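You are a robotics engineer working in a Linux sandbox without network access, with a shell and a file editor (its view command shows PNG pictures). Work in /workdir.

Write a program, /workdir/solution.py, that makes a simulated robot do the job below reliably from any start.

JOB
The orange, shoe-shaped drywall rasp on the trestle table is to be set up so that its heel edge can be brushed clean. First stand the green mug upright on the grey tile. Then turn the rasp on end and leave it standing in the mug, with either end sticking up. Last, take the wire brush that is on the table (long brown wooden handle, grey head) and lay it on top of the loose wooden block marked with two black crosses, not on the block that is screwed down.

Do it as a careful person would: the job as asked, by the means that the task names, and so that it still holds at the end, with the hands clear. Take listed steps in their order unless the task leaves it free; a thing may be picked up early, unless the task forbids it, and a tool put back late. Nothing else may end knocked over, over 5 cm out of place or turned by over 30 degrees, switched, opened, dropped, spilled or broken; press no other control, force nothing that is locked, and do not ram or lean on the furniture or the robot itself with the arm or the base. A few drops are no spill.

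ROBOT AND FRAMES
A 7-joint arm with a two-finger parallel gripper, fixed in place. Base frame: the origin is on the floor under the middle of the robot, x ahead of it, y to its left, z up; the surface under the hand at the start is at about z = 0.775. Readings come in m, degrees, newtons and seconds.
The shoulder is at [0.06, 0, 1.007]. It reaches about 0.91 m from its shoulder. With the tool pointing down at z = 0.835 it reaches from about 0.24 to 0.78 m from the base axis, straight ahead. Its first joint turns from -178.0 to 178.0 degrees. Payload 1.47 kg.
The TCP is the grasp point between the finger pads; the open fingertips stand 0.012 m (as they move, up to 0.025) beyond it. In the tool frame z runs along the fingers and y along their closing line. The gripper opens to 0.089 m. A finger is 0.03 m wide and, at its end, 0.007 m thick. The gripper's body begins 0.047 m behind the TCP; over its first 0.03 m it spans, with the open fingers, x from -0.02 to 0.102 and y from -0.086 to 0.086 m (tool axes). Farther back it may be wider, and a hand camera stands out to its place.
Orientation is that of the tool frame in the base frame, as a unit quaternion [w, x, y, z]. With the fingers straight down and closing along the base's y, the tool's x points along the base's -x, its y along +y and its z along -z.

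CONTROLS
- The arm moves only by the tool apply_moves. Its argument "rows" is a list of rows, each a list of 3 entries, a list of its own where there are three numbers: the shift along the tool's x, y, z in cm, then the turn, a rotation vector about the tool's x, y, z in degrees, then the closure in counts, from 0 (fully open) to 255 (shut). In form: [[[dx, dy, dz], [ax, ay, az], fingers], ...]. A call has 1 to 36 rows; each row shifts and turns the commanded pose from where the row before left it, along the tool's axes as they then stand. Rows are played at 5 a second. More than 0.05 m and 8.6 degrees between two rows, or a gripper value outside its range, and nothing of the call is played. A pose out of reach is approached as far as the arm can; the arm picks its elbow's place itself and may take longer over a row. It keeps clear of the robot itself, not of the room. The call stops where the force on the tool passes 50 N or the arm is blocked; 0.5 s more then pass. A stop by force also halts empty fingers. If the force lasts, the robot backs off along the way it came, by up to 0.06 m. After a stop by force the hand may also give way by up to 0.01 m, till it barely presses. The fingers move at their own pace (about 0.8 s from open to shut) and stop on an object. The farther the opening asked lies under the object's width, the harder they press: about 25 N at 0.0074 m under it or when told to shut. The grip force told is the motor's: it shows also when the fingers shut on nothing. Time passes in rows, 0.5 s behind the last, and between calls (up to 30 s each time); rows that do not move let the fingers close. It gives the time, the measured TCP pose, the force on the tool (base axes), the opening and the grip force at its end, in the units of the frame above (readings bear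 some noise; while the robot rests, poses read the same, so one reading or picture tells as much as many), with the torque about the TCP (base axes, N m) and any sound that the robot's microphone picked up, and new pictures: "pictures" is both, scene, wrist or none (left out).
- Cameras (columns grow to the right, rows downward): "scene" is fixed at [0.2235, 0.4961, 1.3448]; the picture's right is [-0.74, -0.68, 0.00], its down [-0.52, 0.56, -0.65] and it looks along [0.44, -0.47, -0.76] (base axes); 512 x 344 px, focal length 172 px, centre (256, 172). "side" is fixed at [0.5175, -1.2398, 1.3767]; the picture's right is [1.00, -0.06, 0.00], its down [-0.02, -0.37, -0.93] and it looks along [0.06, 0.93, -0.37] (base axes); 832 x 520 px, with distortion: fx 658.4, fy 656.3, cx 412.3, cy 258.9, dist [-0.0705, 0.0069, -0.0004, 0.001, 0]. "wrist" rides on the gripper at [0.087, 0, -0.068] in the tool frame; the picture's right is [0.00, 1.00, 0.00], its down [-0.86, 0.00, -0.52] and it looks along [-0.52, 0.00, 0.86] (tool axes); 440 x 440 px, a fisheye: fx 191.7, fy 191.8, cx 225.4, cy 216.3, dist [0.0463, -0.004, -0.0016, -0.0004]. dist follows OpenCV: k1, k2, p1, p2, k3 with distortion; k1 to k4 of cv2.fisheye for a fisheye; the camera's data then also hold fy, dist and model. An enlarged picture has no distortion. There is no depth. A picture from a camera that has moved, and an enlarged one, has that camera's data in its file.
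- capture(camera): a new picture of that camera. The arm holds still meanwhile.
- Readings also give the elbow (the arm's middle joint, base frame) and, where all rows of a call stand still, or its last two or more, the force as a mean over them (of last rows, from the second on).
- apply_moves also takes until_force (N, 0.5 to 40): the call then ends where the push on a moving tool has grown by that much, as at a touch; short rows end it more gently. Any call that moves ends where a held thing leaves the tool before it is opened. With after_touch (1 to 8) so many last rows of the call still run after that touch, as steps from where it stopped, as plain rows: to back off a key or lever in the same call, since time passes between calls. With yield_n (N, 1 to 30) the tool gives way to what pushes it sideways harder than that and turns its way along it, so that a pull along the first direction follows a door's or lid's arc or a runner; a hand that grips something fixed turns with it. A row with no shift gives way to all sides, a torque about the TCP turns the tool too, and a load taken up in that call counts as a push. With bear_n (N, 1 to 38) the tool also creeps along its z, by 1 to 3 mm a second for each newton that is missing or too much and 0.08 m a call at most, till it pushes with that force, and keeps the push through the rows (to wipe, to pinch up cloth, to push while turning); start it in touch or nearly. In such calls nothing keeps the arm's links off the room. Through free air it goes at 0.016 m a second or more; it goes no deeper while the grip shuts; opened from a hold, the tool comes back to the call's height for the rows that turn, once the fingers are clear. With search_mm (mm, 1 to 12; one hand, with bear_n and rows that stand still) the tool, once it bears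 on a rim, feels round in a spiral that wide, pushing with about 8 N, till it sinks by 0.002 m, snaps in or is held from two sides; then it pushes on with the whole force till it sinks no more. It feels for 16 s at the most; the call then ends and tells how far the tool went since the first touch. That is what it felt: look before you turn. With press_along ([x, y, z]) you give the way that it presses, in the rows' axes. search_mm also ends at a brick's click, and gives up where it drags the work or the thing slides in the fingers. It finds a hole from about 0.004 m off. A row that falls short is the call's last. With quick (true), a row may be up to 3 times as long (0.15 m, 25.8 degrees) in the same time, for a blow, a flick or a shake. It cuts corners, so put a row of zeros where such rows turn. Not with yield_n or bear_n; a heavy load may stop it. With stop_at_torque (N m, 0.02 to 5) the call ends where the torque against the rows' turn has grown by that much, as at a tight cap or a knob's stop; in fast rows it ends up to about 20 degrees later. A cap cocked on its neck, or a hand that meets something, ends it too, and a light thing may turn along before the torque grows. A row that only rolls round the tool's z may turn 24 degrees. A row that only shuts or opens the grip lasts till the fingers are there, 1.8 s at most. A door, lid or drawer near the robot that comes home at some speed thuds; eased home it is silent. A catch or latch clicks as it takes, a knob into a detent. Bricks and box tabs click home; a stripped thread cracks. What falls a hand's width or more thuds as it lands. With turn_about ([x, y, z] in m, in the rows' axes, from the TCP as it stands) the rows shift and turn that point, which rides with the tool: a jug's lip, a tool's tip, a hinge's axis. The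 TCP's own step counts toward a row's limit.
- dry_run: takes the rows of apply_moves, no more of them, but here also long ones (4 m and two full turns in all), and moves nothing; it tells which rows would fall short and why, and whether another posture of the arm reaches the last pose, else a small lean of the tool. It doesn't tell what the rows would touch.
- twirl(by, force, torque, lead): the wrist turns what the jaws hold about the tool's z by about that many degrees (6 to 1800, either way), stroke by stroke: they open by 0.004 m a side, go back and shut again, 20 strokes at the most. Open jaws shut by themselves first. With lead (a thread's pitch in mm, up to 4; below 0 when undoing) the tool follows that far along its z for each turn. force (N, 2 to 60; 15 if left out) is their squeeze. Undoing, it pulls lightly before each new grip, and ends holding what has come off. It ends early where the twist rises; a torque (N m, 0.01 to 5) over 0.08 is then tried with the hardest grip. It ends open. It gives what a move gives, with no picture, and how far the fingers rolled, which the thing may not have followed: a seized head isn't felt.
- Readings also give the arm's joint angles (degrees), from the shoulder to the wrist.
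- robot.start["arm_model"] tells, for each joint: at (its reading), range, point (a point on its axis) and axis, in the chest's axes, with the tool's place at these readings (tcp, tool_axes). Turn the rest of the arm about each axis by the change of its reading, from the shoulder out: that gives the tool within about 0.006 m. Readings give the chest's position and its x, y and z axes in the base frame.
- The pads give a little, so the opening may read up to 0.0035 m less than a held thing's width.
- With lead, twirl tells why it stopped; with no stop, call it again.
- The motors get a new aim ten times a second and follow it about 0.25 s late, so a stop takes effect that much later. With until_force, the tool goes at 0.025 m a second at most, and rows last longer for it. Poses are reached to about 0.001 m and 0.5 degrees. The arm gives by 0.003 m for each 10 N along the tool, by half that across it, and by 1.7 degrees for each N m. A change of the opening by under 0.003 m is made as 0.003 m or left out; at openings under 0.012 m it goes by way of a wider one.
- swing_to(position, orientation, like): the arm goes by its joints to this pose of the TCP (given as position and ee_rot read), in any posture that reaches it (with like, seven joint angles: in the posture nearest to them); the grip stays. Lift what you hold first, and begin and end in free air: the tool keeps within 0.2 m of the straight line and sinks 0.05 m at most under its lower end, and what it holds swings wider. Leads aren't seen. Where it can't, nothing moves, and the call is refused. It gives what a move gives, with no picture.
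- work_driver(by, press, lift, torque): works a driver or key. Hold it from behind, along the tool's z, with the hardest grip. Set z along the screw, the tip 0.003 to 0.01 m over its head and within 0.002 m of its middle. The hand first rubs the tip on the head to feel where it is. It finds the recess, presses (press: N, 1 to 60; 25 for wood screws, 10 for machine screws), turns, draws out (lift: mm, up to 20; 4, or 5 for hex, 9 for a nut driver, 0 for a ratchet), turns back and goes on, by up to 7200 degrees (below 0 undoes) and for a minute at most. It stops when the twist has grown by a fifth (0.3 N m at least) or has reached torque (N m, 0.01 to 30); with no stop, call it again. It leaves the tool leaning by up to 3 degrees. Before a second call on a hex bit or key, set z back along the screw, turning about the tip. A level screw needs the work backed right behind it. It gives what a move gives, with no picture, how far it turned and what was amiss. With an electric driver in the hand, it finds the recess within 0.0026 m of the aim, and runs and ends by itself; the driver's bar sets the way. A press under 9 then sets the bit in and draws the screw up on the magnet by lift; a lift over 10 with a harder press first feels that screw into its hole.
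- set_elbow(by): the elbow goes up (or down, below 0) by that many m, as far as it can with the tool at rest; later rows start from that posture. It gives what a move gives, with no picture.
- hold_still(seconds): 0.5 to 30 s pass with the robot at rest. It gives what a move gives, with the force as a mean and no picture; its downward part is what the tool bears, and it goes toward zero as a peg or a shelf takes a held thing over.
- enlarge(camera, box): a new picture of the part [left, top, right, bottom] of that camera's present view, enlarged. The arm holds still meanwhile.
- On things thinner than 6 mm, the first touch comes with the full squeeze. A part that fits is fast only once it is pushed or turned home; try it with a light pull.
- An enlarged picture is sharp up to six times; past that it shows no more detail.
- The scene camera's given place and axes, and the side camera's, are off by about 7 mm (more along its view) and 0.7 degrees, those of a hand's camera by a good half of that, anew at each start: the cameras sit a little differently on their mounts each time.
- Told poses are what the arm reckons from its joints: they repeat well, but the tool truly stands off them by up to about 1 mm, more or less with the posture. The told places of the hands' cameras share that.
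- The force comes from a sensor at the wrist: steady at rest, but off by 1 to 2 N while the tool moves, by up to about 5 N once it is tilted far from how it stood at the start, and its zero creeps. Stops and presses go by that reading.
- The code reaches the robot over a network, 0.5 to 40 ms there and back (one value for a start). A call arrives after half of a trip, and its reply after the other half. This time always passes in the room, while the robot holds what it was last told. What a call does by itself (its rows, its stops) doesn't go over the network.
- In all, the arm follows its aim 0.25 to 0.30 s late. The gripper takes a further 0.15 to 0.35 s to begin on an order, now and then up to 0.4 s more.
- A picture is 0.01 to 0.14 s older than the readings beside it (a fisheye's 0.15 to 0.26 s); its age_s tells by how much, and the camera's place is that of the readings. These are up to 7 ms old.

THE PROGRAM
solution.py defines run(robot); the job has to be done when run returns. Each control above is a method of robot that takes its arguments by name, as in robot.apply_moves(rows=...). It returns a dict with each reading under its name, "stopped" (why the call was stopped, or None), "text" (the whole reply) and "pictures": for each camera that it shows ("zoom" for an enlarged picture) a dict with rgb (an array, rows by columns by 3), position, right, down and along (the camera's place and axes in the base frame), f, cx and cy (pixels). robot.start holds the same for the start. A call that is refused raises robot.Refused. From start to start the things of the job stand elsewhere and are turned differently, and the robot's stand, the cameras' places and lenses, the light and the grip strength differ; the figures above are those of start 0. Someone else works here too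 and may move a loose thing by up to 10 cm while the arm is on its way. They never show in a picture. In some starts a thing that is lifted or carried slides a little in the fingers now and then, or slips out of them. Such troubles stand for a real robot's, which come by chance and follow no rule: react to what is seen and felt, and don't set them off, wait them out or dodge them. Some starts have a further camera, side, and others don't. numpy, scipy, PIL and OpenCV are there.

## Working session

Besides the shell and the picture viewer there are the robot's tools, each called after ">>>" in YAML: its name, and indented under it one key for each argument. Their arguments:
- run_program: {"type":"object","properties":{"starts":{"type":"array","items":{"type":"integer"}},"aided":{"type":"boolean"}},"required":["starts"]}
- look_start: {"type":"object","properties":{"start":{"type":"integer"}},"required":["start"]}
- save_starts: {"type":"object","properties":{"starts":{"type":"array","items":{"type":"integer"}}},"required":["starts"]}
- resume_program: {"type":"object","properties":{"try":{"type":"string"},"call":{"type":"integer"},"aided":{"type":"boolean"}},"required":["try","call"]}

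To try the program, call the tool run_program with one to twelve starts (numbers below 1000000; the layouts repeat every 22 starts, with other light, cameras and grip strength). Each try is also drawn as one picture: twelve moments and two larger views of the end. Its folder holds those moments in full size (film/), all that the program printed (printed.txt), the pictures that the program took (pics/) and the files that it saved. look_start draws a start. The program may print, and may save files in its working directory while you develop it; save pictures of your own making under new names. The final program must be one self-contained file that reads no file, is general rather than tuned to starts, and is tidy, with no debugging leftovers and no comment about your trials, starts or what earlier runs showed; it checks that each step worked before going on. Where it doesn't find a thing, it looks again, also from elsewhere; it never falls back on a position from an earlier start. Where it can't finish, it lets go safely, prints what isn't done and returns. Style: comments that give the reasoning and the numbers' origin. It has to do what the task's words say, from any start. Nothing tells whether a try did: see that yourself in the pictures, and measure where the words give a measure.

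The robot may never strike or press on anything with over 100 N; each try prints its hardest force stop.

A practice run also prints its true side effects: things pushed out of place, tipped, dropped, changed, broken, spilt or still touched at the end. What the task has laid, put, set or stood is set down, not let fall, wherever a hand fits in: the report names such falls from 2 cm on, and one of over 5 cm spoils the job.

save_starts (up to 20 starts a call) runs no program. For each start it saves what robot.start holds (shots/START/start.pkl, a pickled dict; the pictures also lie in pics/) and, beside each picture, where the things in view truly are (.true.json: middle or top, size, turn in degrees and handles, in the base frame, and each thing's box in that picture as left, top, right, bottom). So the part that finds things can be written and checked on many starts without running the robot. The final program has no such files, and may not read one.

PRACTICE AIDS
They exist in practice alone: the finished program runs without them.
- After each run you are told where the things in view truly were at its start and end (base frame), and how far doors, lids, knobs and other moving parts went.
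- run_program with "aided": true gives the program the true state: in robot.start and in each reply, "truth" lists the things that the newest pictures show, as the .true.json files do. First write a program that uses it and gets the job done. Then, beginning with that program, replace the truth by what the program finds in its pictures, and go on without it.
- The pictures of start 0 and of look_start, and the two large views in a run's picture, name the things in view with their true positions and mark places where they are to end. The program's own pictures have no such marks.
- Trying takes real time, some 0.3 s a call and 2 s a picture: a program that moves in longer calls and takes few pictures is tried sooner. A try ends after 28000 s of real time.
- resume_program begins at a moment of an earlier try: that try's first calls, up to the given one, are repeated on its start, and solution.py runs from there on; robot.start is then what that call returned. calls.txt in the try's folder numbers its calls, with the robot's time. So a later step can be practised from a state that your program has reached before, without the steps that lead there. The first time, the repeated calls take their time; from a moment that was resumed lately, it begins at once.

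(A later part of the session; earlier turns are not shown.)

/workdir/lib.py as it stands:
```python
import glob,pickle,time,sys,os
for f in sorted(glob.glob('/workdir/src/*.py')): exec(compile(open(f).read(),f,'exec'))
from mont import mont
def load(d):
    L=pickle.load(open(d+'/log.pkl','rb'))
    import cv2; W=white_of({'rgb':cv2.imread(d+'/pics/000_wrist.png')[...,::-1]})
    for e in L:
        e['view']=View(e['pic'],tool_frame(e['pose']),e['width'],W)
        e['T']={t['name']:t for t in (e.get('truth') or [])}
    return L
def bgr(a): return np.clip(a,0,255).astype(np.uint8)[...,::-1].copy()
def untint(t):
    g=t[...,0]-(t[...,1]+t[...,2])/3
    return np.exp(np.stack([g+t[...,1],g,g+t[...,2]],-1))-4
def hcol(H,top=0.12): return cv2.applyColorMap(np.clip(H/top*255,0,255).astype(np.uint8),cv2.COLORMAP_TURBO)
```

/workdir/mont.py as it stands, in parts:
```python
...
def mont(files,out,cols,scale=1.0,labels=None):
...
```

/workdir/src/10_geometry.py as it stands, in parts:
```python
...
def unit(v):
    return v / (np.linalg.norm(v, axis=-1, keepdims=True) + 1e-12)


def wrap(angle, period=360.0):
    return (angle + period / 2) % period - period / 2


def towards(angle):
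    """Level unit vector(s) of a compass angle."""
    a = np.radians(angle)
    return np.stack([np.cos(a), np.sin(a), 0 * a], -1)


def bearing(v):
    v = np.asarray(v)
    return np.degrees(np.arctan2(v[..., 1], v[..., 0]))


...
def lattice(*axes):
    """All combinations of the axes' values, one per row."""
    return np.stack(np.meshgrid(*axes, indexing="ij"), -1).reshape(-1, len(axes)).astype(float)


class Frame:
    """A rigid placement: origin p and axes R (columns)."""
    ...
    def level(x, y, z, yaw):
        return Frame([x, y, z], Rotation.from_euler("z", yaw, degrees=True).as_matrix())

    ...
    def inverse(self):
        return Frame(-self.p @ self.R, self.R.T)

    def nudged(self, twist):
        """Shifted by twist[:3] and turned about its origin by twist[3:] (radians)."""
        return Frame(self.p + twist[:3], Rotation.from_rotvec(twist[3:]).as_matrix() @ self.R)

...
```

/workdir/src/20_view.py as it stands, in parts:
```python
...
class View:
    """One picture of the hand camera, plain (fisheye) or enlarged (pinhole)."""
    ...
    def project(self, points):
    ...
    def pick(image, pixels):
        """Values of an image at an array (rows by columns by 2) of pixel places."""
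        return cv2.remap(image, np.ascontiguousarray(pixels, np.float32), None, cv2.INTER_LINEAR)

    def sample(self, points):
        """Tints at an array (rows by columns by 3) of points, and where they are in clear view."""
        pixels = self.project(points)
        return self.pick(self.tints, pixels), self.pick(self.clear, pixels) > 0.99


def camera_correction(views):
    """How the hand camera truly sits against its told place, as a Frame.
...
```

```bash
cd /workdir && cat dev/e4.py; cat tab.py; cat mont.py; cat t4.py; cat t6.py
```

```text
import numpy as np, cv2, pickle, time
from scipy.spatial.transform import Rotation as Rot
def rotation(pose):
    pose=np.asarray(pose,float)
    return Rot.from_euler('ZXY',np.stack([pose[...,3],pose[...,5],-pose[...,4]],-1),degrees=True).as_matrix()*[1,-1,-1]
def azim(p): return np.degrees(np.arctan2(p[1],p[0]))
def wrap(a): return (a+180)%360-180
def d(y): return np.array([np.cos(np.radians(y)),np.sin(np.radians(y)),0])
class Arm:
    def __init__(s,r): s.r=r; s.grip=0; s.take(r.start)
    def take(s,o):
        s.o=o; w,x,y,z=o['ee_rot']; R=Rot.from_quat([x,y,z,w]).as_matrix()
        h,roll,l=Rot.from_matrix(R*[1,-1,-1]).as_euler('ZXY',degrees=True); a=azim(o['position'])
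        s.pose=np.array([*o['position'],a+wrap(h-a),-l,roll])
    def go(s,*way):
        P=[s.pose]
        for w in way:
            a=P[-1]; n=int(max(1,np.ceil(np.linalg.norm((w-a)[:3])/0.045),np.ceil(np.linalg.norm((w-a)[3:])/7.5)))
            P+=[a+(w-a)*(i+1)/n for i in range(n)]
        P=np.array(P+[P[-1]]*2); R=rotation(P)
        rows=[[(R[i].T@(P[i+1,:3]-P[i,:3])*100).tolist(),Rot.from_matrix(R[i].T@R[i+1]).as_rotvec(degrees=True).tolist(),s.grip] for i in range(len(P)-1)]
        for i in range(0,len(rows),36): s.take(s.r.apply_moves(rows=rows[i:i+36]))
        e=s.pose-P[-1]
        if s.o['stopped'] or np.abs(e[:3]).max()>0.002: print('ERR',np.round(P[-1],3),np.round(e,4),s.o['stopped'],s.o['joint angles'])
def eye(cam,h,l):
    p=np.array([*cam,h,l,0.]); p[:3]-=rotation(p)@[0.087,0,-0.068]; return p
def run(robot):
    a=Arm(robot); log=[]; t0=time.time()
    T={t['name']:t for t in robot.start['truth']}
    def shot(tag,box=None):
        o=robot.enlarge(camera='wrist',box=box) if box else robot.capture(camera='wrist')
        log.append(dict(tag=tag,pic=list(o['pictures'].values())[0],truth=o.get('truth'),pose=a.pose.copy(),width=a.o['width'],q=a.o['joint angles']))
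    poses=[eye((0.55*d(az)+[0,0,1.16]),az+(25 if i%2 else -25),(22,40,40,22)[i%4]) for i,az in enumerate(range(80,-81,-20))]
    x,y,z,w=Rot.from_matrix(rotation(poses[0])).as_quat()
    mid=eye(0.55*d(azim(a.pose))+[0,0,1.16],azim(a.pose),31); x,y,z,w=Rot.from_matrix(rotation(mid)).as_quat()
    a.take(robot.swing_to(position=mid[:3].tolist(),orientation=[w,x,y,z],like=[azim(a.pose),0,0,110,0,40,0]))
    a.go(*[eye(0.55*d(az)+[0,0,1.16],az,31) for az in np.linspace(azim(a.pose),80,5)[1:-1]],poses[0])
    for p in poses: a.go(p); shot('inner')
    A=azim(T['marked block']['centre'])<-25
    for az in (range(-80,21,20) if A else range(-40,61,20)):
        a.go(eye(0.78*d(az)+[0,0,1.15],az,31)); shot('outer')
    for name,z in (('drywall rasp',1.03),('floor tile',1.03),('mug',1.06),('wire brush',1.03),('marked block',1.05)):
        c=np.array(T[name]['centre']); az=azim(c); r=min(np.hypot(*c[:2]),0.86); r=max(r,0.46); c=r*d(az)+[0,0,z]
        up=a.pose.copy(); up[2]=1.0; p=eye(c,az,31); q=p.copy(); q[2]=1.0
        a.go(up,q,p); shot(name+' top'); shot(name+' zoom',[115,90,335,310])
        if name in ('drywall rasp','marked block'):
            for dr,dt in ((-0.03,0.06),(-0.08,0),(-0.03,-0.06)):
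                a.go(eye(c+dr*d(az)+dt*d(az+90),az,31)); shot(name+' side')
    pickle.dump(log,open('log.pkl','wb')); print(time.time()-t0)
import pickle,json,glob,numpy as np
for s in range(40):
    d=pickle.load(open(f'shots/{s}/start.pkl','rb'))
    T={}
    for f in glob.glob(f'shots/{s}/pics/*.true.json'):
        for t in json.load(open(f))['things']: T[t['name']]=t
    print('---',s,d['position'],d['ee_rot'],d['chest position'],list(d['pictures']), d['pictures']['scene']['position'], d['pictures']['scene']['f'],d['pictures']['scene']['rgb'].shape)
    for n,t in T.items():
        if 'size' in t: print('   ',n,t['centre'],t['size'],t['yaw'],t['tilt'],t['foot_top_z'],t.get('handles',''))
import sys,cv2,numpy as np
def mont(files,out,cols,scale=1.0,labels=None):
    ims=[cv2.imread(f) if isinstance(f,str) else f for f in files]
    ims=[cv2.resize(i,None,fx=scale,fy=scale,interpolation=cv2.INTER_AREA if scale<1 else cv2.INTER_CUBIC) for i in ims]
    h=max(i.shape[0] for i in ims);w=max(i.shape[1] for i in ims)
    rows=(len(ims)+cols-1)//cols
    M=np.zeros((rows*h,cols*w,3),np.uint8)
    for k,i in enumerate(ims):
        i=i.copy()
        cv2.putText(i,str(labels[k] if labels else k),(3,14),0,0.5,(0,255,255),1)
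        M[k//cols*h:k//cols*h+i.shape[0],k%cols*w:k%cols*w+i.shape[1]]=i
    cv2.imwrite(out,M)
if __name__=='__main__':
    mont(sys.argv[4:],sys.argv[1],int(sys.argv[2]),float(sys.argv[3]))
from lib import *
out=[]
for s in range(4):
    L=load(f'runs/006_start{s}')
    Cs=[Frame([0,0,0]),camera_correction([e['view'] for e in L if e['tag'] in('inner','outer')]),camera_correction([e['view'] for e in L])]
    for C in Cs:
        ims=[]
        for e in L[:15]:
            v=e['view']; v.camera=v.told*C
            Y,Z=np.meshgrid(np.arange(-0.07,0.07,0.00025),np.arange(0.03,-0.04,-0.00025))
            ims.append(v.sample(v.tool(np.dstack([0*Y+0.015,Y,Z])))[0])
        im=bgr(np.mean(ims,0)*1.5)
        for y in(-0.04435,0.04435): cv2.line(im,(int((y+0.07)/0.00025),0),(int((y+0.07)/0.00025),999),(0,255,255))
        cv2.line(im,(0,72),(999,72),(0,255,255))
        out.append(im)
mont(out,'v/a.png',3)
from lib import *
out=[]
for s in range(4):
    L=load(f'runs/006_start{s}')
    V=[e['view'] for e in L if e['tag'] in('inner','outer')]
    C=camera_correction(V)
    for e in L: e['view'].camera=e['view'].told*C
    def one(v,o,half,cell,lv):
        g=Grid.around(v.camera.p,half,cell)
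        t=time.time(); H,ok=sight_heights(v,o,g,lv); print(time.time()-t)
        out.extend([bgr(untint(v.sample(g.points(TABLE))[0])*1.3),hcol(H,0.12)*ok[...,None]])
    for k in (12,):
        v=V[k]; o=sorted([w for w in V if w is not v],key=lambda w:np.linalg.norm(w.camera.p-v.camera.p))[:4]
        one(v,o,0.3,0.0025,np.r_[np.arange(0,0.12,0.004),np.arange(0.12,0.24,0.006)])
    for n in ('drywall rasp','marked block'):
        W=[e['view'] for e in L if e['tag'] in (n+' top',n+' side')]
        one(W[0],W[1:],0.24,0.002,np.arange(0,0.14,0.004))
mont(out,'v/a.png',6,1.25)
```

View /workdir/start0/pics/000_scene.png

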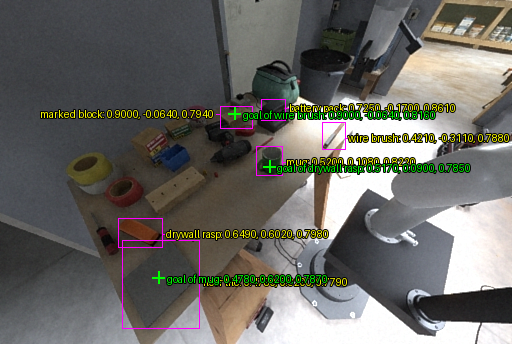

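View /workdir/start0/pics/000_side.png

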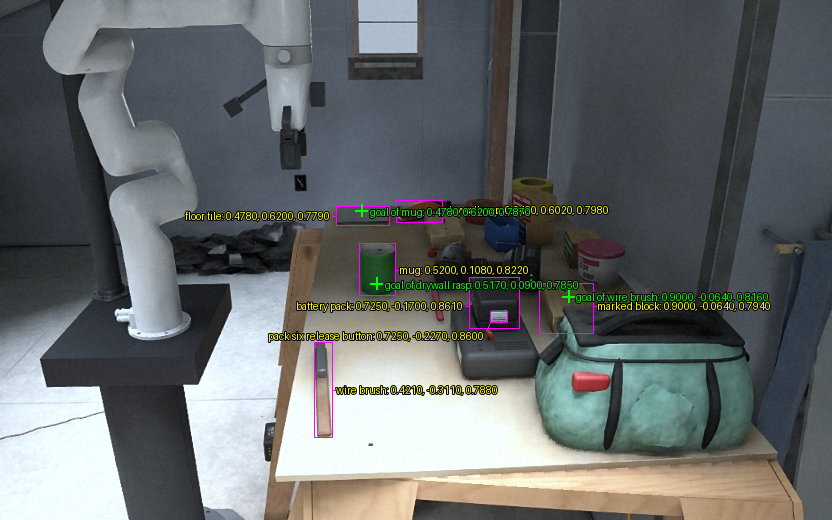

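View /workdir/v/a.png

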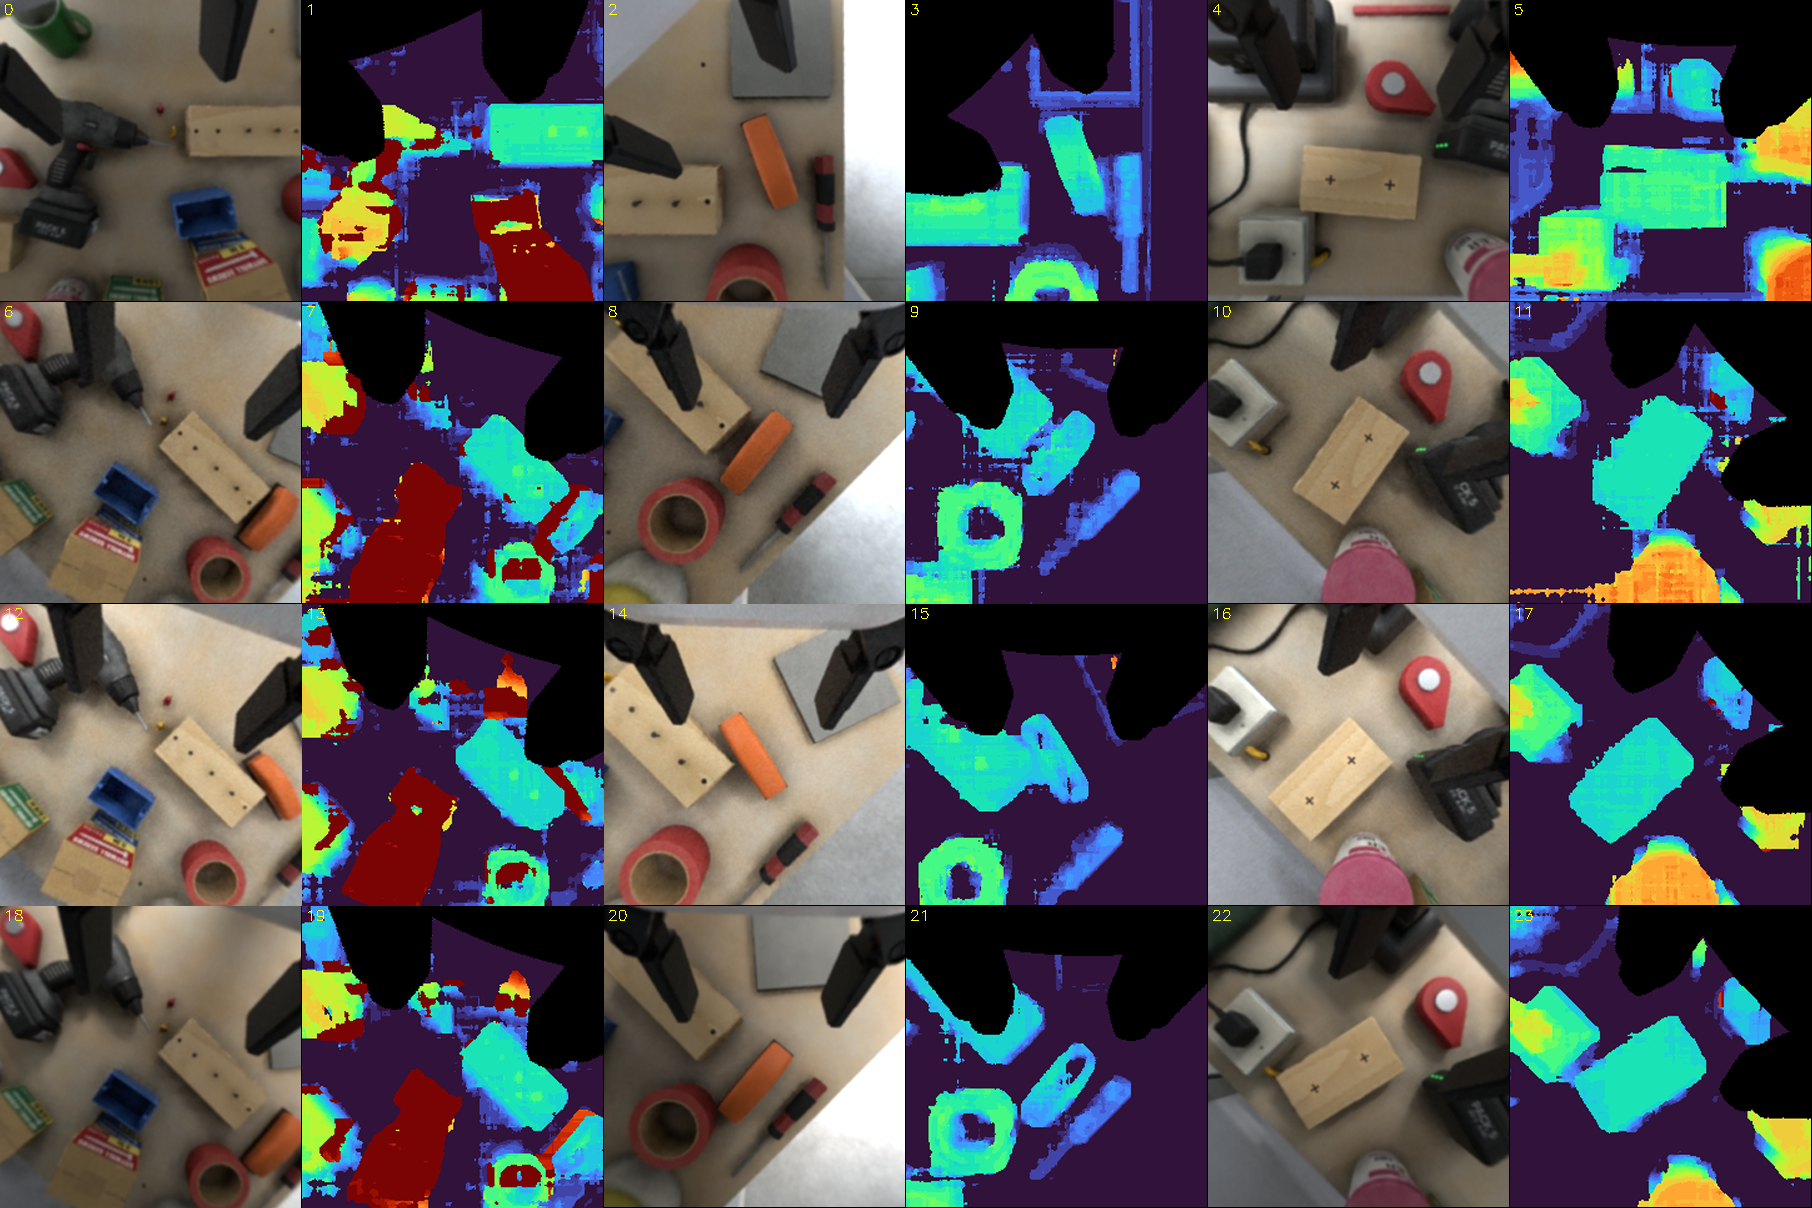

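```bash
cd /workdir && python3 - <<'E'
import pickle,json,glob,numpy as np
for s in range(22):
    T={}
    for f in glob.glob(f'shots/{s}/pics/*.true.json'):
        for t in json.load(open(f))['things']: T[t['name']]=t
    o=f'{s:2d} '
    for n in ('mug','floor tile','drywall rasp','wire brush','marked block'):
        if n in T:
            c=T[n]['centre']; az=np.degrees(np.arctan2(c[1],c[0])); y=T[n]['yaw']
            o+=f"{n[-5:]} r{np.hypot(*c[:2]):.2f} a{az:4.0f} y{(y-az+180)%360-180:5.0f} | "
    print(o)
print(list(T))
d=pickle.load(open('shots/0/start.pkl','rb')); print(d.keys()); print(d['arm_model'])
E
```

```text
 0 mug r0.53 a  12 y   68 |  tile r0.78 a  52 y  128 |  rasp r0.89 a  43 y  158 | brush r0.52 a -36 y  131 | block r0.90 a  -4 y   89 | 
 1 mug r0.40 a -50 y   67 |  tile r0.70 a   5 y -119 |  rasp r0.86 a  -3 y  -35 | brush r0.51 a -57 y  108 | block r0.88 a -46 y   11 | 
 2 mug r0.41 a -21 y   85 |  tile r0.68 a   9 y   17 |  rasp r0.79 a  -2 y   35 | brush r0.47 a -64 y   21 | block r0.91 a -46 y    0 | 
 3 mug r0.49 a -40 y  159 |  tile r0.68 a   3 y -179 |  rasp r0.90 a  -2 y  -38 | brush r0.45 a -68 y  -12 | block r0.89 a -48 y  170 | 
 4 mug r0.45 a -26 y  -53 |  tile r0.72 a   6 y  -23 |  rasp r0.90 a  -2 y  -38 | brush r0.51 a -74 y   -6 | block r0.90 a -49 y   12 | 
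 5 mug r0.53 a  20 y  163 |  tile r0.64 a  41 y  146 |  rasp r0.84 a  46 y  -50 | brush r0.59 a -28 y   94 | block r0.93 a  -1 y   -3 | 
 6 mug r0.41 a -20 y   22 |  tile r0.53 a  -4 y -147 |  rasp r0.86 a   0 y  134 | brush r0.41 a -42 y  151 | block r0.88 a -46 y   11 | 
 7 mug r0.44 a  27 y -151 |  tile r0.69 a  53 y   38 |  rasp r0.86 a  43 y  140 | brush r0.43 a   8 y -179 | block r0.94 a  -2 y  173 | 
 8 mug r0.49 a  33 y -105 |  tile r0.67 a  49 y  -81 |  rasp r0.86 a  44 y  173 | brush r0.44 a  -4 y -114 | block r0.88 a  -4 y   -7 | 
 9 mug r0.52 a -37 y   87 |  tile r0.68 a  11 y   45 |  rasp r0.82 a  -1 y  -40 | brush r0.43 a -69 y -101 | block r0.88 a -46 y   11 | 
10 mug r0.44 a -17 y  -75 |  tile r0.55 a   0 y  -43 |  rasp r0.84 a  -2 y  -32 | brush r0.53 a -72 y  159 | block r0.90 a -47 y -171 | 
11 mug r0.40 a -38 y  109 |  tile r0.57 a -14 y  154 |  rasp r0.90 a  -2 y  -38 | brush r0.48 a -67 y  -93 | block r0.88 a -46 y   11 | 
12 mug r0.51 a  17 y   54 |  tile r0.67 a  54 y  -53 |  rasp r0.85 a  45 y  -13 | brush r0.45 a -14 y  154 | block r0.88 a  -1 y   11 | 
13 mug r0.39 a -26 y -143 |  tile r0.65 a   8 y   39 |  rasp r0.85 a  -0 y  154 | brush r0.45 a -63 y  140 | block r0.88 a -51 y -176 | 
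14 mug r0.43 a -38 y  157 |  tile r0.65 a  -5 y -140 |  rasp r0.90 a  -2 y  -38 | brush r0.39 a -68 y   97 | block r0.88 a -46 y   11 | 
15 mug r0.48 a -46 y -169 |  tile r0.54 a -10 y -106 |  rasp r0.85 a   2 y  129 | brush r0.51 a -72 y  -76 | block r0.88 a -46 y   11 | 
16 mug r0.44 a -34 y  -64 |  tile r0.53 a -13 y -133 |  rasp r0.84 a  -1 y  116 | brush r0.49 a -78 y  -87 | block r0.88 a -46 y   11 | 
17 mug r0.52 a  27 y  120 |  tile r0.69 a  51 y   43 |  rasp r0.85 a  45 y  -41 | brush r0.64 a -32 y  -74 | block r0.88 a  -1 y   11 | 
18 mug r0.42 a -45 y -170 |  tile r0.68 a   8 y  100 |  rasp r0.90 a  -2 y  -38 | brush r0.60 a -80 y  -14 | block r0.91 a -48 y   -9 | 
19 mug r0.40 a -26 y  157 |  tile r0.50 a  -8 y  168 |  rasp r0.87 a  -3 y  130 | brush r0.44 a -41 y   -6 | block r0.88 a -46 y   11 | 
20 mug r0.42 a  23 y -130 |  tile r0.58 a  39 y -165 |  rasp r0.82 a  45 y -178 | brush r0.50 a -25 y -154 | block r0.91 a  -2 y -175 | 
21 mug r0.42 a -52 y  166 |  tile r0.55 a  -1 y  133 |  rasp r0.87 a  -0 y  121 | brush r0.54 a -83 y  -59 | block r0.90 a -49 y  180 | 
['mug', 'floor tile', 'drywall rasp', 'wire brush', 'marked block']
dict_keys(['stopped', 'text', 't', 'position', 'ee_rot', 'wrist_force', 'torque', 'width', 'finger_force', 'joint angles', 'elbow', 'chest position', 'chest axes', 'pictures', 'arm_model'])
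{'at': [-35.75, -22.49, 7.81, 111.44, 2.86, 90.69, 151.44], 'range': [[-175.0, 175.0], [-116.0, 118.0], [-175.0, 175.0], [-3.0, 181.0], [-175.0, 175.0], [-95.0, 178.0], [-175.0, 175.0]], 'point': [[0.06, 0.0, 0.0], [0.06, 0.0, 0.0], [-0.031, 0.0655, 0.2707], [0.0122, 0.0432, 0.2906], [0.3141, -0.116, 0.3732], [0.3141, -0.116, 0.3732], [0.3811, -0.1526, 0.2764]], 'axis': [[0.0, 0.0, 1.0], [0.5843, 0.8116, 0.0], [-0.3105, 0.2235, 0.9239], [0.477, 0.8774, -0.052], [0.8788, -0.4769, 0.0151], [0.477, 0.8789, -0.0021], [0.0017, -0.0033, -1.0]], 'slides': [False, False, False, False, False, False, False], 'tcp': [0.3813, -0.1531, 0.1266], 'tool_axes': [[-1.0, -0.0012, -0.0017], [-0.0012, 1.0, -0.0033], [0.0017, -0.0033, -1.0]]}
```

```bash
cd /workdir && cat > t7.py <<'E'
from lib import *
out=[]
for s in range(4):
    L=load(f'runs/006_start{s}')
    m=np.mean([e['view'].tints for e in L[:15]],0)
    im=bgr(untint(m)*1.6)
    k=4
    big=cv2.resize(im[240:360,110:340],None,fx=k,fy=k,interpolation=cv2.INTER_CUBIC)
    out.append(big)
    print([e['width'] for e in L[:6]])
mont(out,'v/a.png',2)
E
python3 t7.py
```

```text
[0.0887, 0.0887, 0.0887, 0.0887, 0.0887, 0.0887]
[0.0888, 0.0888, 0.0888, 0.0888, 0.0888, 0.0888]
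[0.0888, 0.0888, 0.0888, 0.0888, 0.0888, 0.0888]
[0.0887, 0.0887, 0.0887, 0.0887, 0.0887, 0.0887]
```

View /workdir/v/a.png

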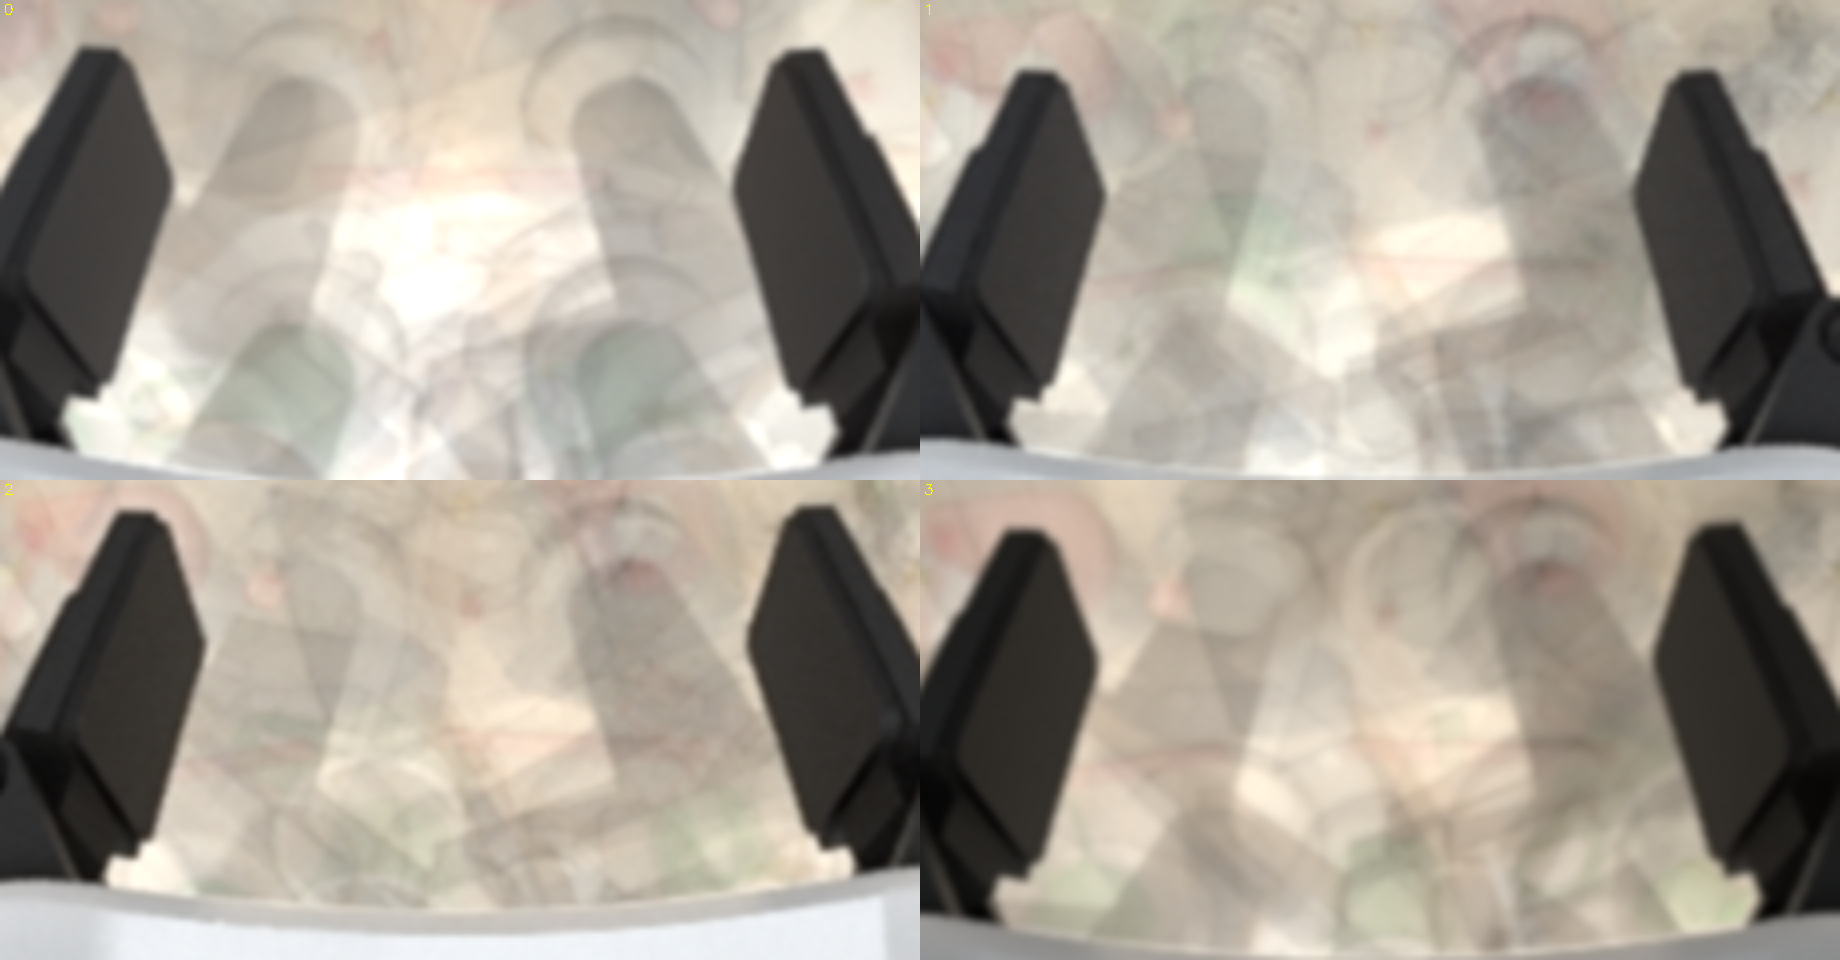

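```bash
cd /workdir && cat > src/25_outline.py <<'E'


# ----------------------------------------------------------------- outlines

def outline(corners, eye, spacing):
    """Points along the silhouette of a convex part, and its outward normals there."""
    rays = corners - eye
    ahead = unit(rays.mean(0))
    across = np.linalg.svd(ahead[None])[2][1:]
    flat = (rays @ across.T) / np.maximum(rays @ ahead, 1e-3)[:, None]
    ring = corners[cv2.convexHull(flat.astype(np.float32), returnPoints=False)[:, 0]]
    edges = np.roll(ring, -1, axis=0) - ring
    # Edges are weighed by how long they look, not by how long they are.
    ends = np.r_[0, np.cumsum(np.linalg.norm(np.cross(edges, unit(ring - eye)), axis=1))]
    along = np.interp(np.arange(spacing / 2, ends[-1], spacing), ends, np.arange(len(ends)))
    index = along.astype(int)
    points = ring[index] + edges[index] * (along - index)[:, None]
    normals = unit(np.cross(edges[index], points - eye))
    return points, normals * np.sign(np.sum(normals * (points - corners.mean(0)), 1))[:, None]


def edge_profiles(parts, frame, view, span):
    """Across each point of the parts' outlines, from -span to span pixels in
    half-pixel steps: how much the picture looks like that part's edge (0 to 1).

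    A part is (corners, contrast). The contrast weighs the step in tints from
    outside to inside, so that a clear edge gives about 1."""
    steps = np.arange(-span - 1.5, span + 1.6, 0.5)
    eye = view.camera.p
    for corners, contrast in parts:
        corners = frame(corners)
        points, normals = outline(corners, eye, 3 * np.linalg.norm(corners.mean(0) - eye) / view.focal[0])
        if len(points):
            pixel = np.linalg.norm(points - eye, axis=1) / view.focal[0]
            tint, clear = view.sample(points[:, None] + (normals * pixel[:, None])[:, None] * steps[:, None])
            step = np.tanh(np.maximum((tint[:, :-6] - tint[:, 6:]) @ contrast, 0)) * (clear[:, :-6] & clear[:, 6:])
            shown = clear[:, len(steps) // 2]
            yield points[shown], (normals / pixel[:, None])[shown], step[shown]


def fit_outline(parts, frame, views, freedom, rounds=3):
    """Moves a frame till its parts' outlines lie on the pictures' edges.

    Each row of freedom is a twist (see Frame.nudged) that may be added or taken
    away; the search narrows threefold each round. Returns the frame, the share
    of the outline that lies on an edge, and the length of outline seen (pixels)."""
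    support, seen = 0.0, 0
    for n in range(rounds):
        twists = lattice(*[np.linspace(-1, 1, 9)] * len(freedom)) @ freedom / 3 ** n
        span = max(24 // 2 ** n, 4)
        found = [row for view in views for row in edge_profiles(parts, frame, view, span)]
        seen = 3 * sum(len(row[0]) for row in found)
        if seen < 30:
            return frame, 0.0, seen
        points, normals, profiles = (np.concatenate(column) for column in zip(*found))
        moves = 2 * twists @ np.c_[normals, np.cross(points - frame.p, normals)].T
        # The edges are widened to the search's step, so that none falls between two trials.
        soft = ndimage.gaussian_filter1d(profiles, max(np.abs(moves).mean() / 4, 1.0), axis=1)
        where = np.clip(moves + 2 * span, 0, 4 * span)
        rows = np.broadcast_to(np.arange(len(points), dtype=float), where.shape)
        best = View.pick(soft, np.dstack([where, rows])).mean(1).argmax()
        frame = frame.nudged(twists[best])
        support = float(np.mean(profiles[np.arange(len(points)), np.rint(where[best]).astype(int)] > 0.3))
    return frame, support, seen
E
cat > t8.py <<'E'
from lib import *
# true camera correction from tile + mug + block crosses at their true places
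def box(l,w,z0,z1,x=0): return lattice([x-l/2,x+l/2],[-w/2,w/2],[z0,z1])
TILE=[(box(.15,.15,0,.009),np.array([-3,-8,8.]))]
ring=towards(np.arange(0,360,10))*0.039
MUG=[(np.vstack([ring,ring+[0,0,.095]]),np.array([0,-2,-1.]))]
BRUSH=[(box(.26,.022,0,.012),np.array([-3,8,0.])),(box(.1,.016,.012,.026,0.074),np.array([0,-8,8.]))]
def tf(t,name):
    c=np.array(t['centre']); y=t['yaw']
    if name=='mug': c=c-0.019*towards(y)
    return Frame.level(c[0],c[1],TABLE,y)
if __name__=='__main__':
  for s in range(4):
    L=load(f'runs/006_start{s}')
    V=[e['view'] for e in L if e['tag'] in('inner','outer')]
    C=camera_correction(V)
    print(s,'C',np.round(C.p*1000,1),np.round(Rotation.from_matrix(C.R).as_rotvec(degrees=True),2))
    for e in L: e['view'].camera=e['view'].told*C
    for name,P in (('floor tile',TILE),('mug',MUG),('wire brush',BRUSH)):
        for e in L:
            if e['tag'] in (name+' top',name+' zoom'):
                F=tf(e['T'][name],name); t=time.time()
                fr=np.diag([.012,.012,0,0,0,.1])[[0,1,5] if name!='mug' else [0,1]]
                G,sup,seen=fit_outline(P,F.nudged(np.array([.005,-.006,0,0,0,.04])),[e['view']],fr,4)
                az=bearing(F.p); d=Frame.level(0,0,0,az).inverse()(G.p-F.p)
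                print('  ',e['tag'],np.round(d[:2]*1000,1),round(wrap(G.yaw-F.yaw),1),round(sup,2),seen,round(time.time()-t,2))
E
python3 t8.py
```

```text
0 C [ 4.7 -4.6  1.4] [-0.09 -0.75 -0.06]
   floor tile top [ 5.6 -0.7] 0.4 1.0 444 0.01
   floor tile zoom [ 6.5 -2. ] -0.4 0.64 684 0.01
   mug top [ 2.6 -2.5] 2.3 0.0 198 0.0
   mug zoom [6.6 2.9] 2.3 0.27 306 0.0
   wire brush top [ 6.5 -1.4] 0.2 0.98 459 0.01
   wire brush zoom [ 6.2 -1.6] 0.4 0.99 720 0.02
1 C [ 2.2 -4.  -1.4] [-0.41  0.13  0.05]
   floor tile top [ 1.  -0.1] -0.1 1.0 423 0.01
   floor tile zoom [ 1.  -0.1] -0.1 0.99 666 0.01
   mug top [-3.4 -0.4] 2.3 0.08 222 0.0
   mug zoom [-3.5  1. ] 2.3 0.24 342 0.0
   wire brush top [-1.   1.5] 0.3 0.97 432 0.01
   wire brush zoom [-2.2  3.4] 0.2 0.95 684 0.01
2 C [-2.1  4.   0.1] [ 0.12 -0.06  0.27]
   floor tile top [-1.  -0.2] -0.1 1.0 414 0.01
   floor tile zoom [-1.1 -0.8] -0.1 1.0 648 0.01
   mug top [-4.4  2.5] 2.3 0.28 213 0.0
   mug zoom [-4.2  0.4] 2.3 0.51 327 0.0
   wire brush top [-3.4 -1. ] -0.3 0.95 558 0.01
   wire brush zoom [-4.1 -1.7] -0.3 0.92 864 0.02
3 C [3.7 5.9 5.1] [-0.07 -0.32  0.69]
   floor tile top [-4.  -0.8] 0.4 0.97 444 0.01
   floor tile zoom [-4.4 -0.8] 0.2 1.0 693 0.01
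   mug top [ 3.8 -6. ] 2.3 0.13 201 0.0
   mug zoom [-6.3 -1.4] 2.3 0.37 312 0.0
   wire brush top [-9.1  1.7] 0.2 0.85 570 0.01
   wire brush zoom [-8.2  1.3] -0.1 0.9 879 0.01
```

```bash
cd /workdir && cat >> lib.py <<'E'
def draw(view,parts,frame,im=None,k=3,col=(0,255,255)):
    if im is None: im=cv2.resize(bgr(view.rgb*170/np.percentile(view.rgb,70)),None,fx=k,fy=k,interpolation=cv2.INTER_CUBIC)
    for c,_ in parts:
        p,n=outline(frame(c),view.camera.p,0.004)
        for q in view.project(p): cv2.circle(im,(int((q[0]+.5)*k),int((q[1]+.5)*k)),1,col,-1)
    return im
def crop(im,view,p,h,k=3):
    q=((view.project(np.array(p))+.5)*k).astype(int); im=cv2.copyMakeBorder(im,h,h,h,h,0); q=np.clip(q,0,440*k)
    return im[q[1]:q[1]+2*h,q[0]:q[0]+2*h]
E
cat > t9.py <<'E'
from t8 import *
out=[]
for s in range(4):
    L=load(f'runs/006_start{s}')
    V=[e['view'] for e in L if e['tag'] in('inner','outer')]
    C=camera_correction(V)
    for e in L: e['view'].camera=e['view'].told*C
    e=[e for e in L if e['tag']=='mug top'][0]; F=tf(e['T']['mug'],'mug')
    es=[e]+sorted(L[:9],key=lambda e:np.linalg.norm(e['view'].camera.p-F.p))[:3]
    for e in es:
        if 'mug' in e['T']:F=tf(e['T']['mug'],'mug')
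        out.append(crop(draw(e['view'],MUG,F),e['view'],F([0,0,.06]),180))
mont(out,'v/a.png',4)
E
python3 t9.py
```

```text
(no output)
```

View /workdir/v/a.png

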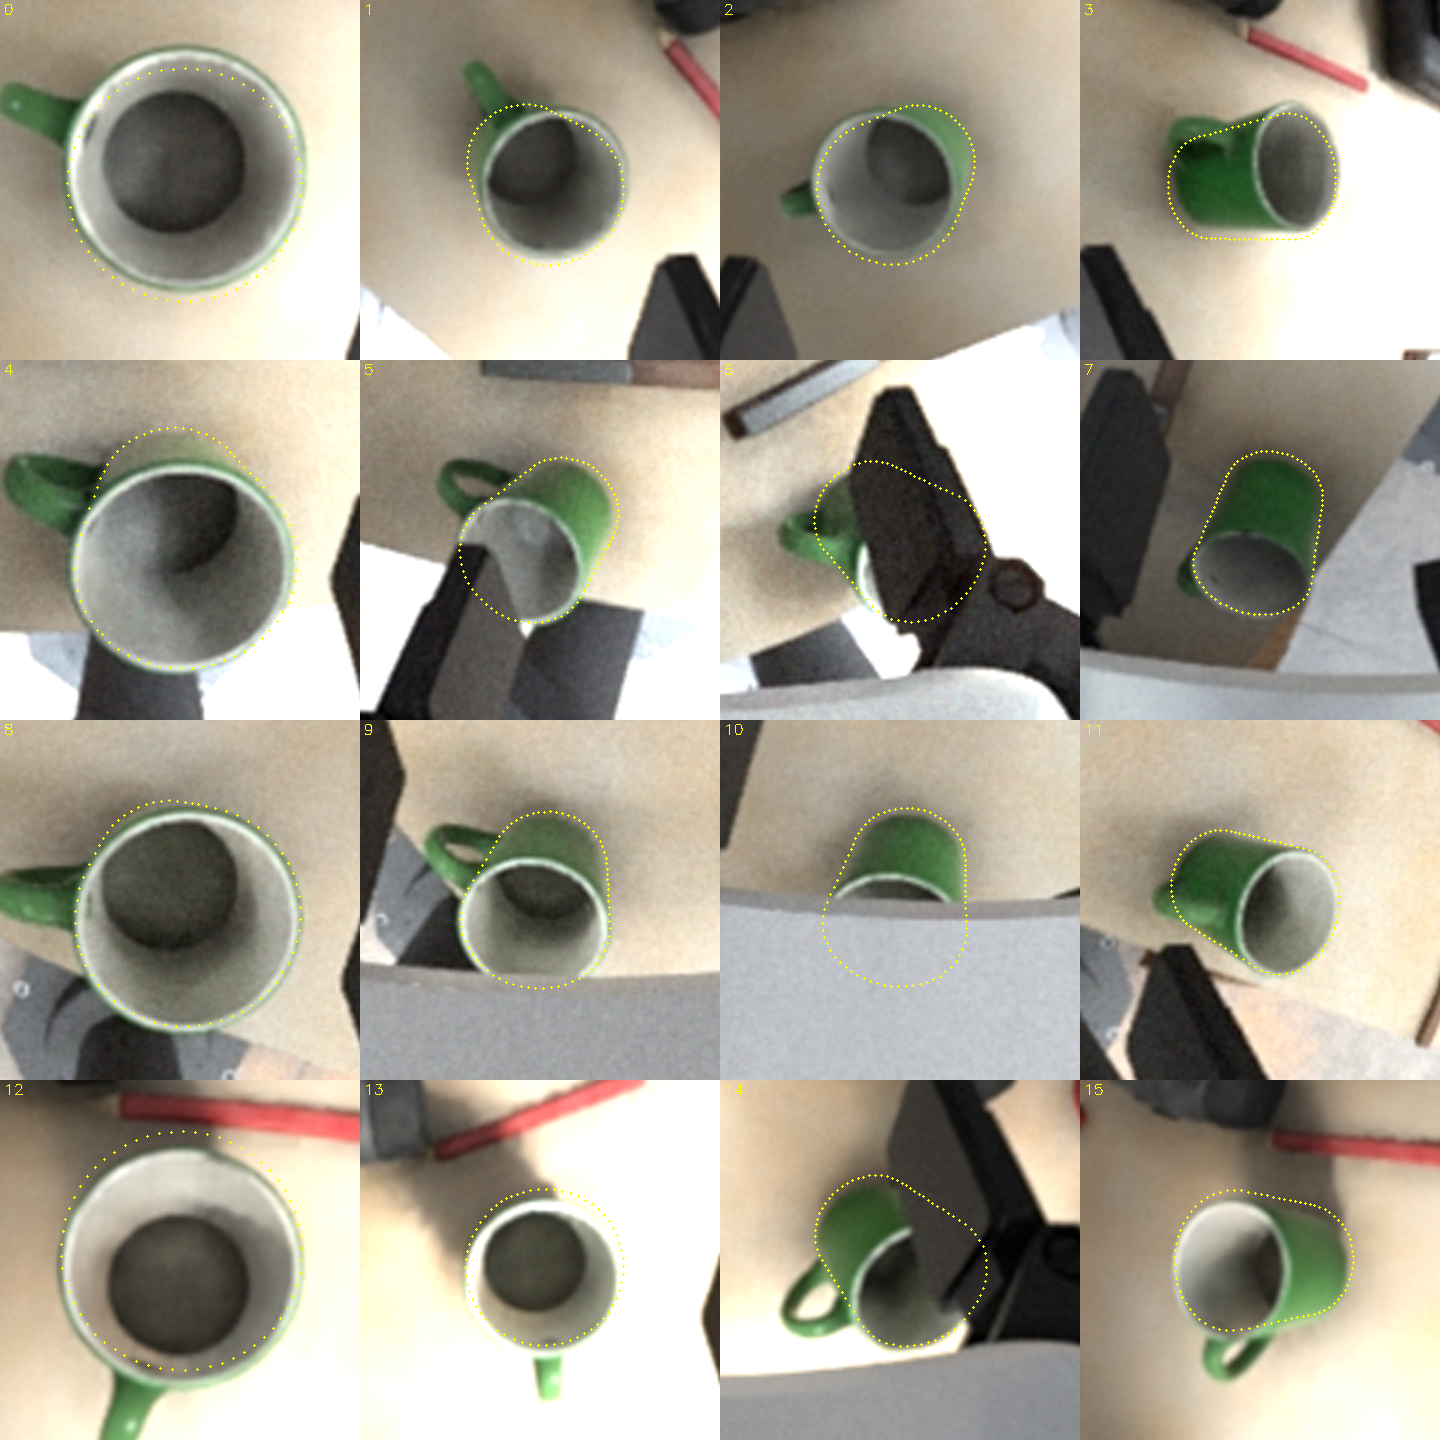

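```bash
cd /workdir && cat > t10.py <<'E'
from t8 import *
import copy
ring=towards(np.arange(0,360,10))
MUG=[(np.vstack([ring*.039+[0,0,.002],ring*.039+[0,0,.093]]),np.array([0,-2,-1.])),(ring*.0345+[0,0,.094],np.array([-3,0,0.])),(ring*.0378+[0,0,.094],np.array([3,0,0.]))]
def truecal(L,C):
    for it,span in enumerate((12,6,3,3)):
        rows=[]
        for e in L:
            if 'zoom' in e['tag']: continue
            v=e['view']; v.camera=v.told*C
            for name,P in (('floor tile',[(TILE[0][0],np.array([-1,-2,2.]))]),('mug',[(MUG[0][0],MUG[0][1]/2)])):
                if name not in e['T']: continue
                F=tf(e['T'][name],name)
                if np.linalg.norm(F.p-v.camera.p)>0.55: continue
                for p,n,pr in edge_profiles(P,F,v,span):
                    k=pr.argmax(1); ok=(pr.max(1)>0.25)&(k>0)&(k<4*span)
                    pr2=np.maximum(pr-0.7*pr.max(1,keepdims=True),0); off=((pr2*np.arange(4*span+1)).sum(1)/(pr2.sum(1)+1e-9)-2*span)/2
                    p,n,off=p[ok],n[ok],off[ok]
                    # camera twist in camera frame moves points the other way
                    pl=(p-v.camera.p)@v.camera.R; nl=n@v.camera.R
                    rows.append(np.c_[-nl,-np.cross(pl,nl),off])
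        A=np.vstack(rows)
        r=least_squares(lambda t:A[:,:6]@t-A[:,6],np.zeros(6),loss='cauchy',f_scale=0.7,x_scale=.01)
        C=C*Frame([0,0,0]).nudged(r.x)
    return C,np.median(np.abs(r.fun)),len(A)
def show(C): return np.round(C.p*1000,1),np.round(Rotation.from_matrix(C.R).as_rotvec(degrees=True),2)
def fingers(w,xs=(-.0135,.015),th=.007):
    return [(lattice(xs,[s*w/2,s*(w/2+th)],[-0.025,0.012]),np.array([-0.7,0,0])) for s in(-1,1)]
if __name__=='__main__':
  out=[];TC={}
  for s in range(4):
    L=load(f'runs/006_start{s}')
    V=[e['view'] for e in L if e['tag'] in('inner','outer')]
    C=camera_correction(V); T,m,n=truecal(L,C); TC[s]=(T.p,T.R)
    print(s,'feat',*show(C),'true',*show(T),round(m,2),n)
    v=copy.copy(V[0]); v.tints=np.mean([w.tints for w in V],0); v.rgb=untint(v.tints); v.clear=np.ones_like(v.clear); v.camera=v.told*T
    P=fingers(L[0]['width']); im=draw(v,P,v.tool,k=4)
    out.append(im[240*4:360*4,110*4:340*4])
    G,sup,seen=fit_outline(P,v.tool,[v],np.eye(6)[:3]*.008,4)
    print('   fingers off',np.round(v.tool.inverse()(G.p)*1000,2),sup)
  pickle.dump(TC,open('dev/truecal.pkl','wb'))
  mont(out,'v/a.png',2)
E
python3 t10.py
```

```text
0 feat [ 4.7 -4.6  1.4] [-0.09 -0.75 -0.06] true [3.2 3.5 8. ] [ 0.46 -0.52  0.04] 0.36 932
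   fingers off [-2.81  0.2  -2.09] 0.8059701492537313
1 feat [ 2.2 -4.  -1.4] [-0.41  0.13  0.05] true [ 2.5 -2.4 -1.3] [-0.25  0.13  0.13] 0.28 765
   fingers off [ 0.63  1.07 -4.55] 0.816
2 feat [-2.1  4.   0.1] [ 0.12 -0.06  0.27] true [-2.8  3.7 -1. ] [0.2  0.02 0.26] 0.25 987
   fingers off [ 1.01 -1.25 -4.87] 0.8153846153846154
3 feat [3.7 5.9 5.1] [-0.07 -0.32  0.69] true [2.7 2.8 3.7] [ 0.14 -0.25  0.76] 0.26 820
   fingers off [ 0.02  1.47 -4.54] 0.8270676691729323
```

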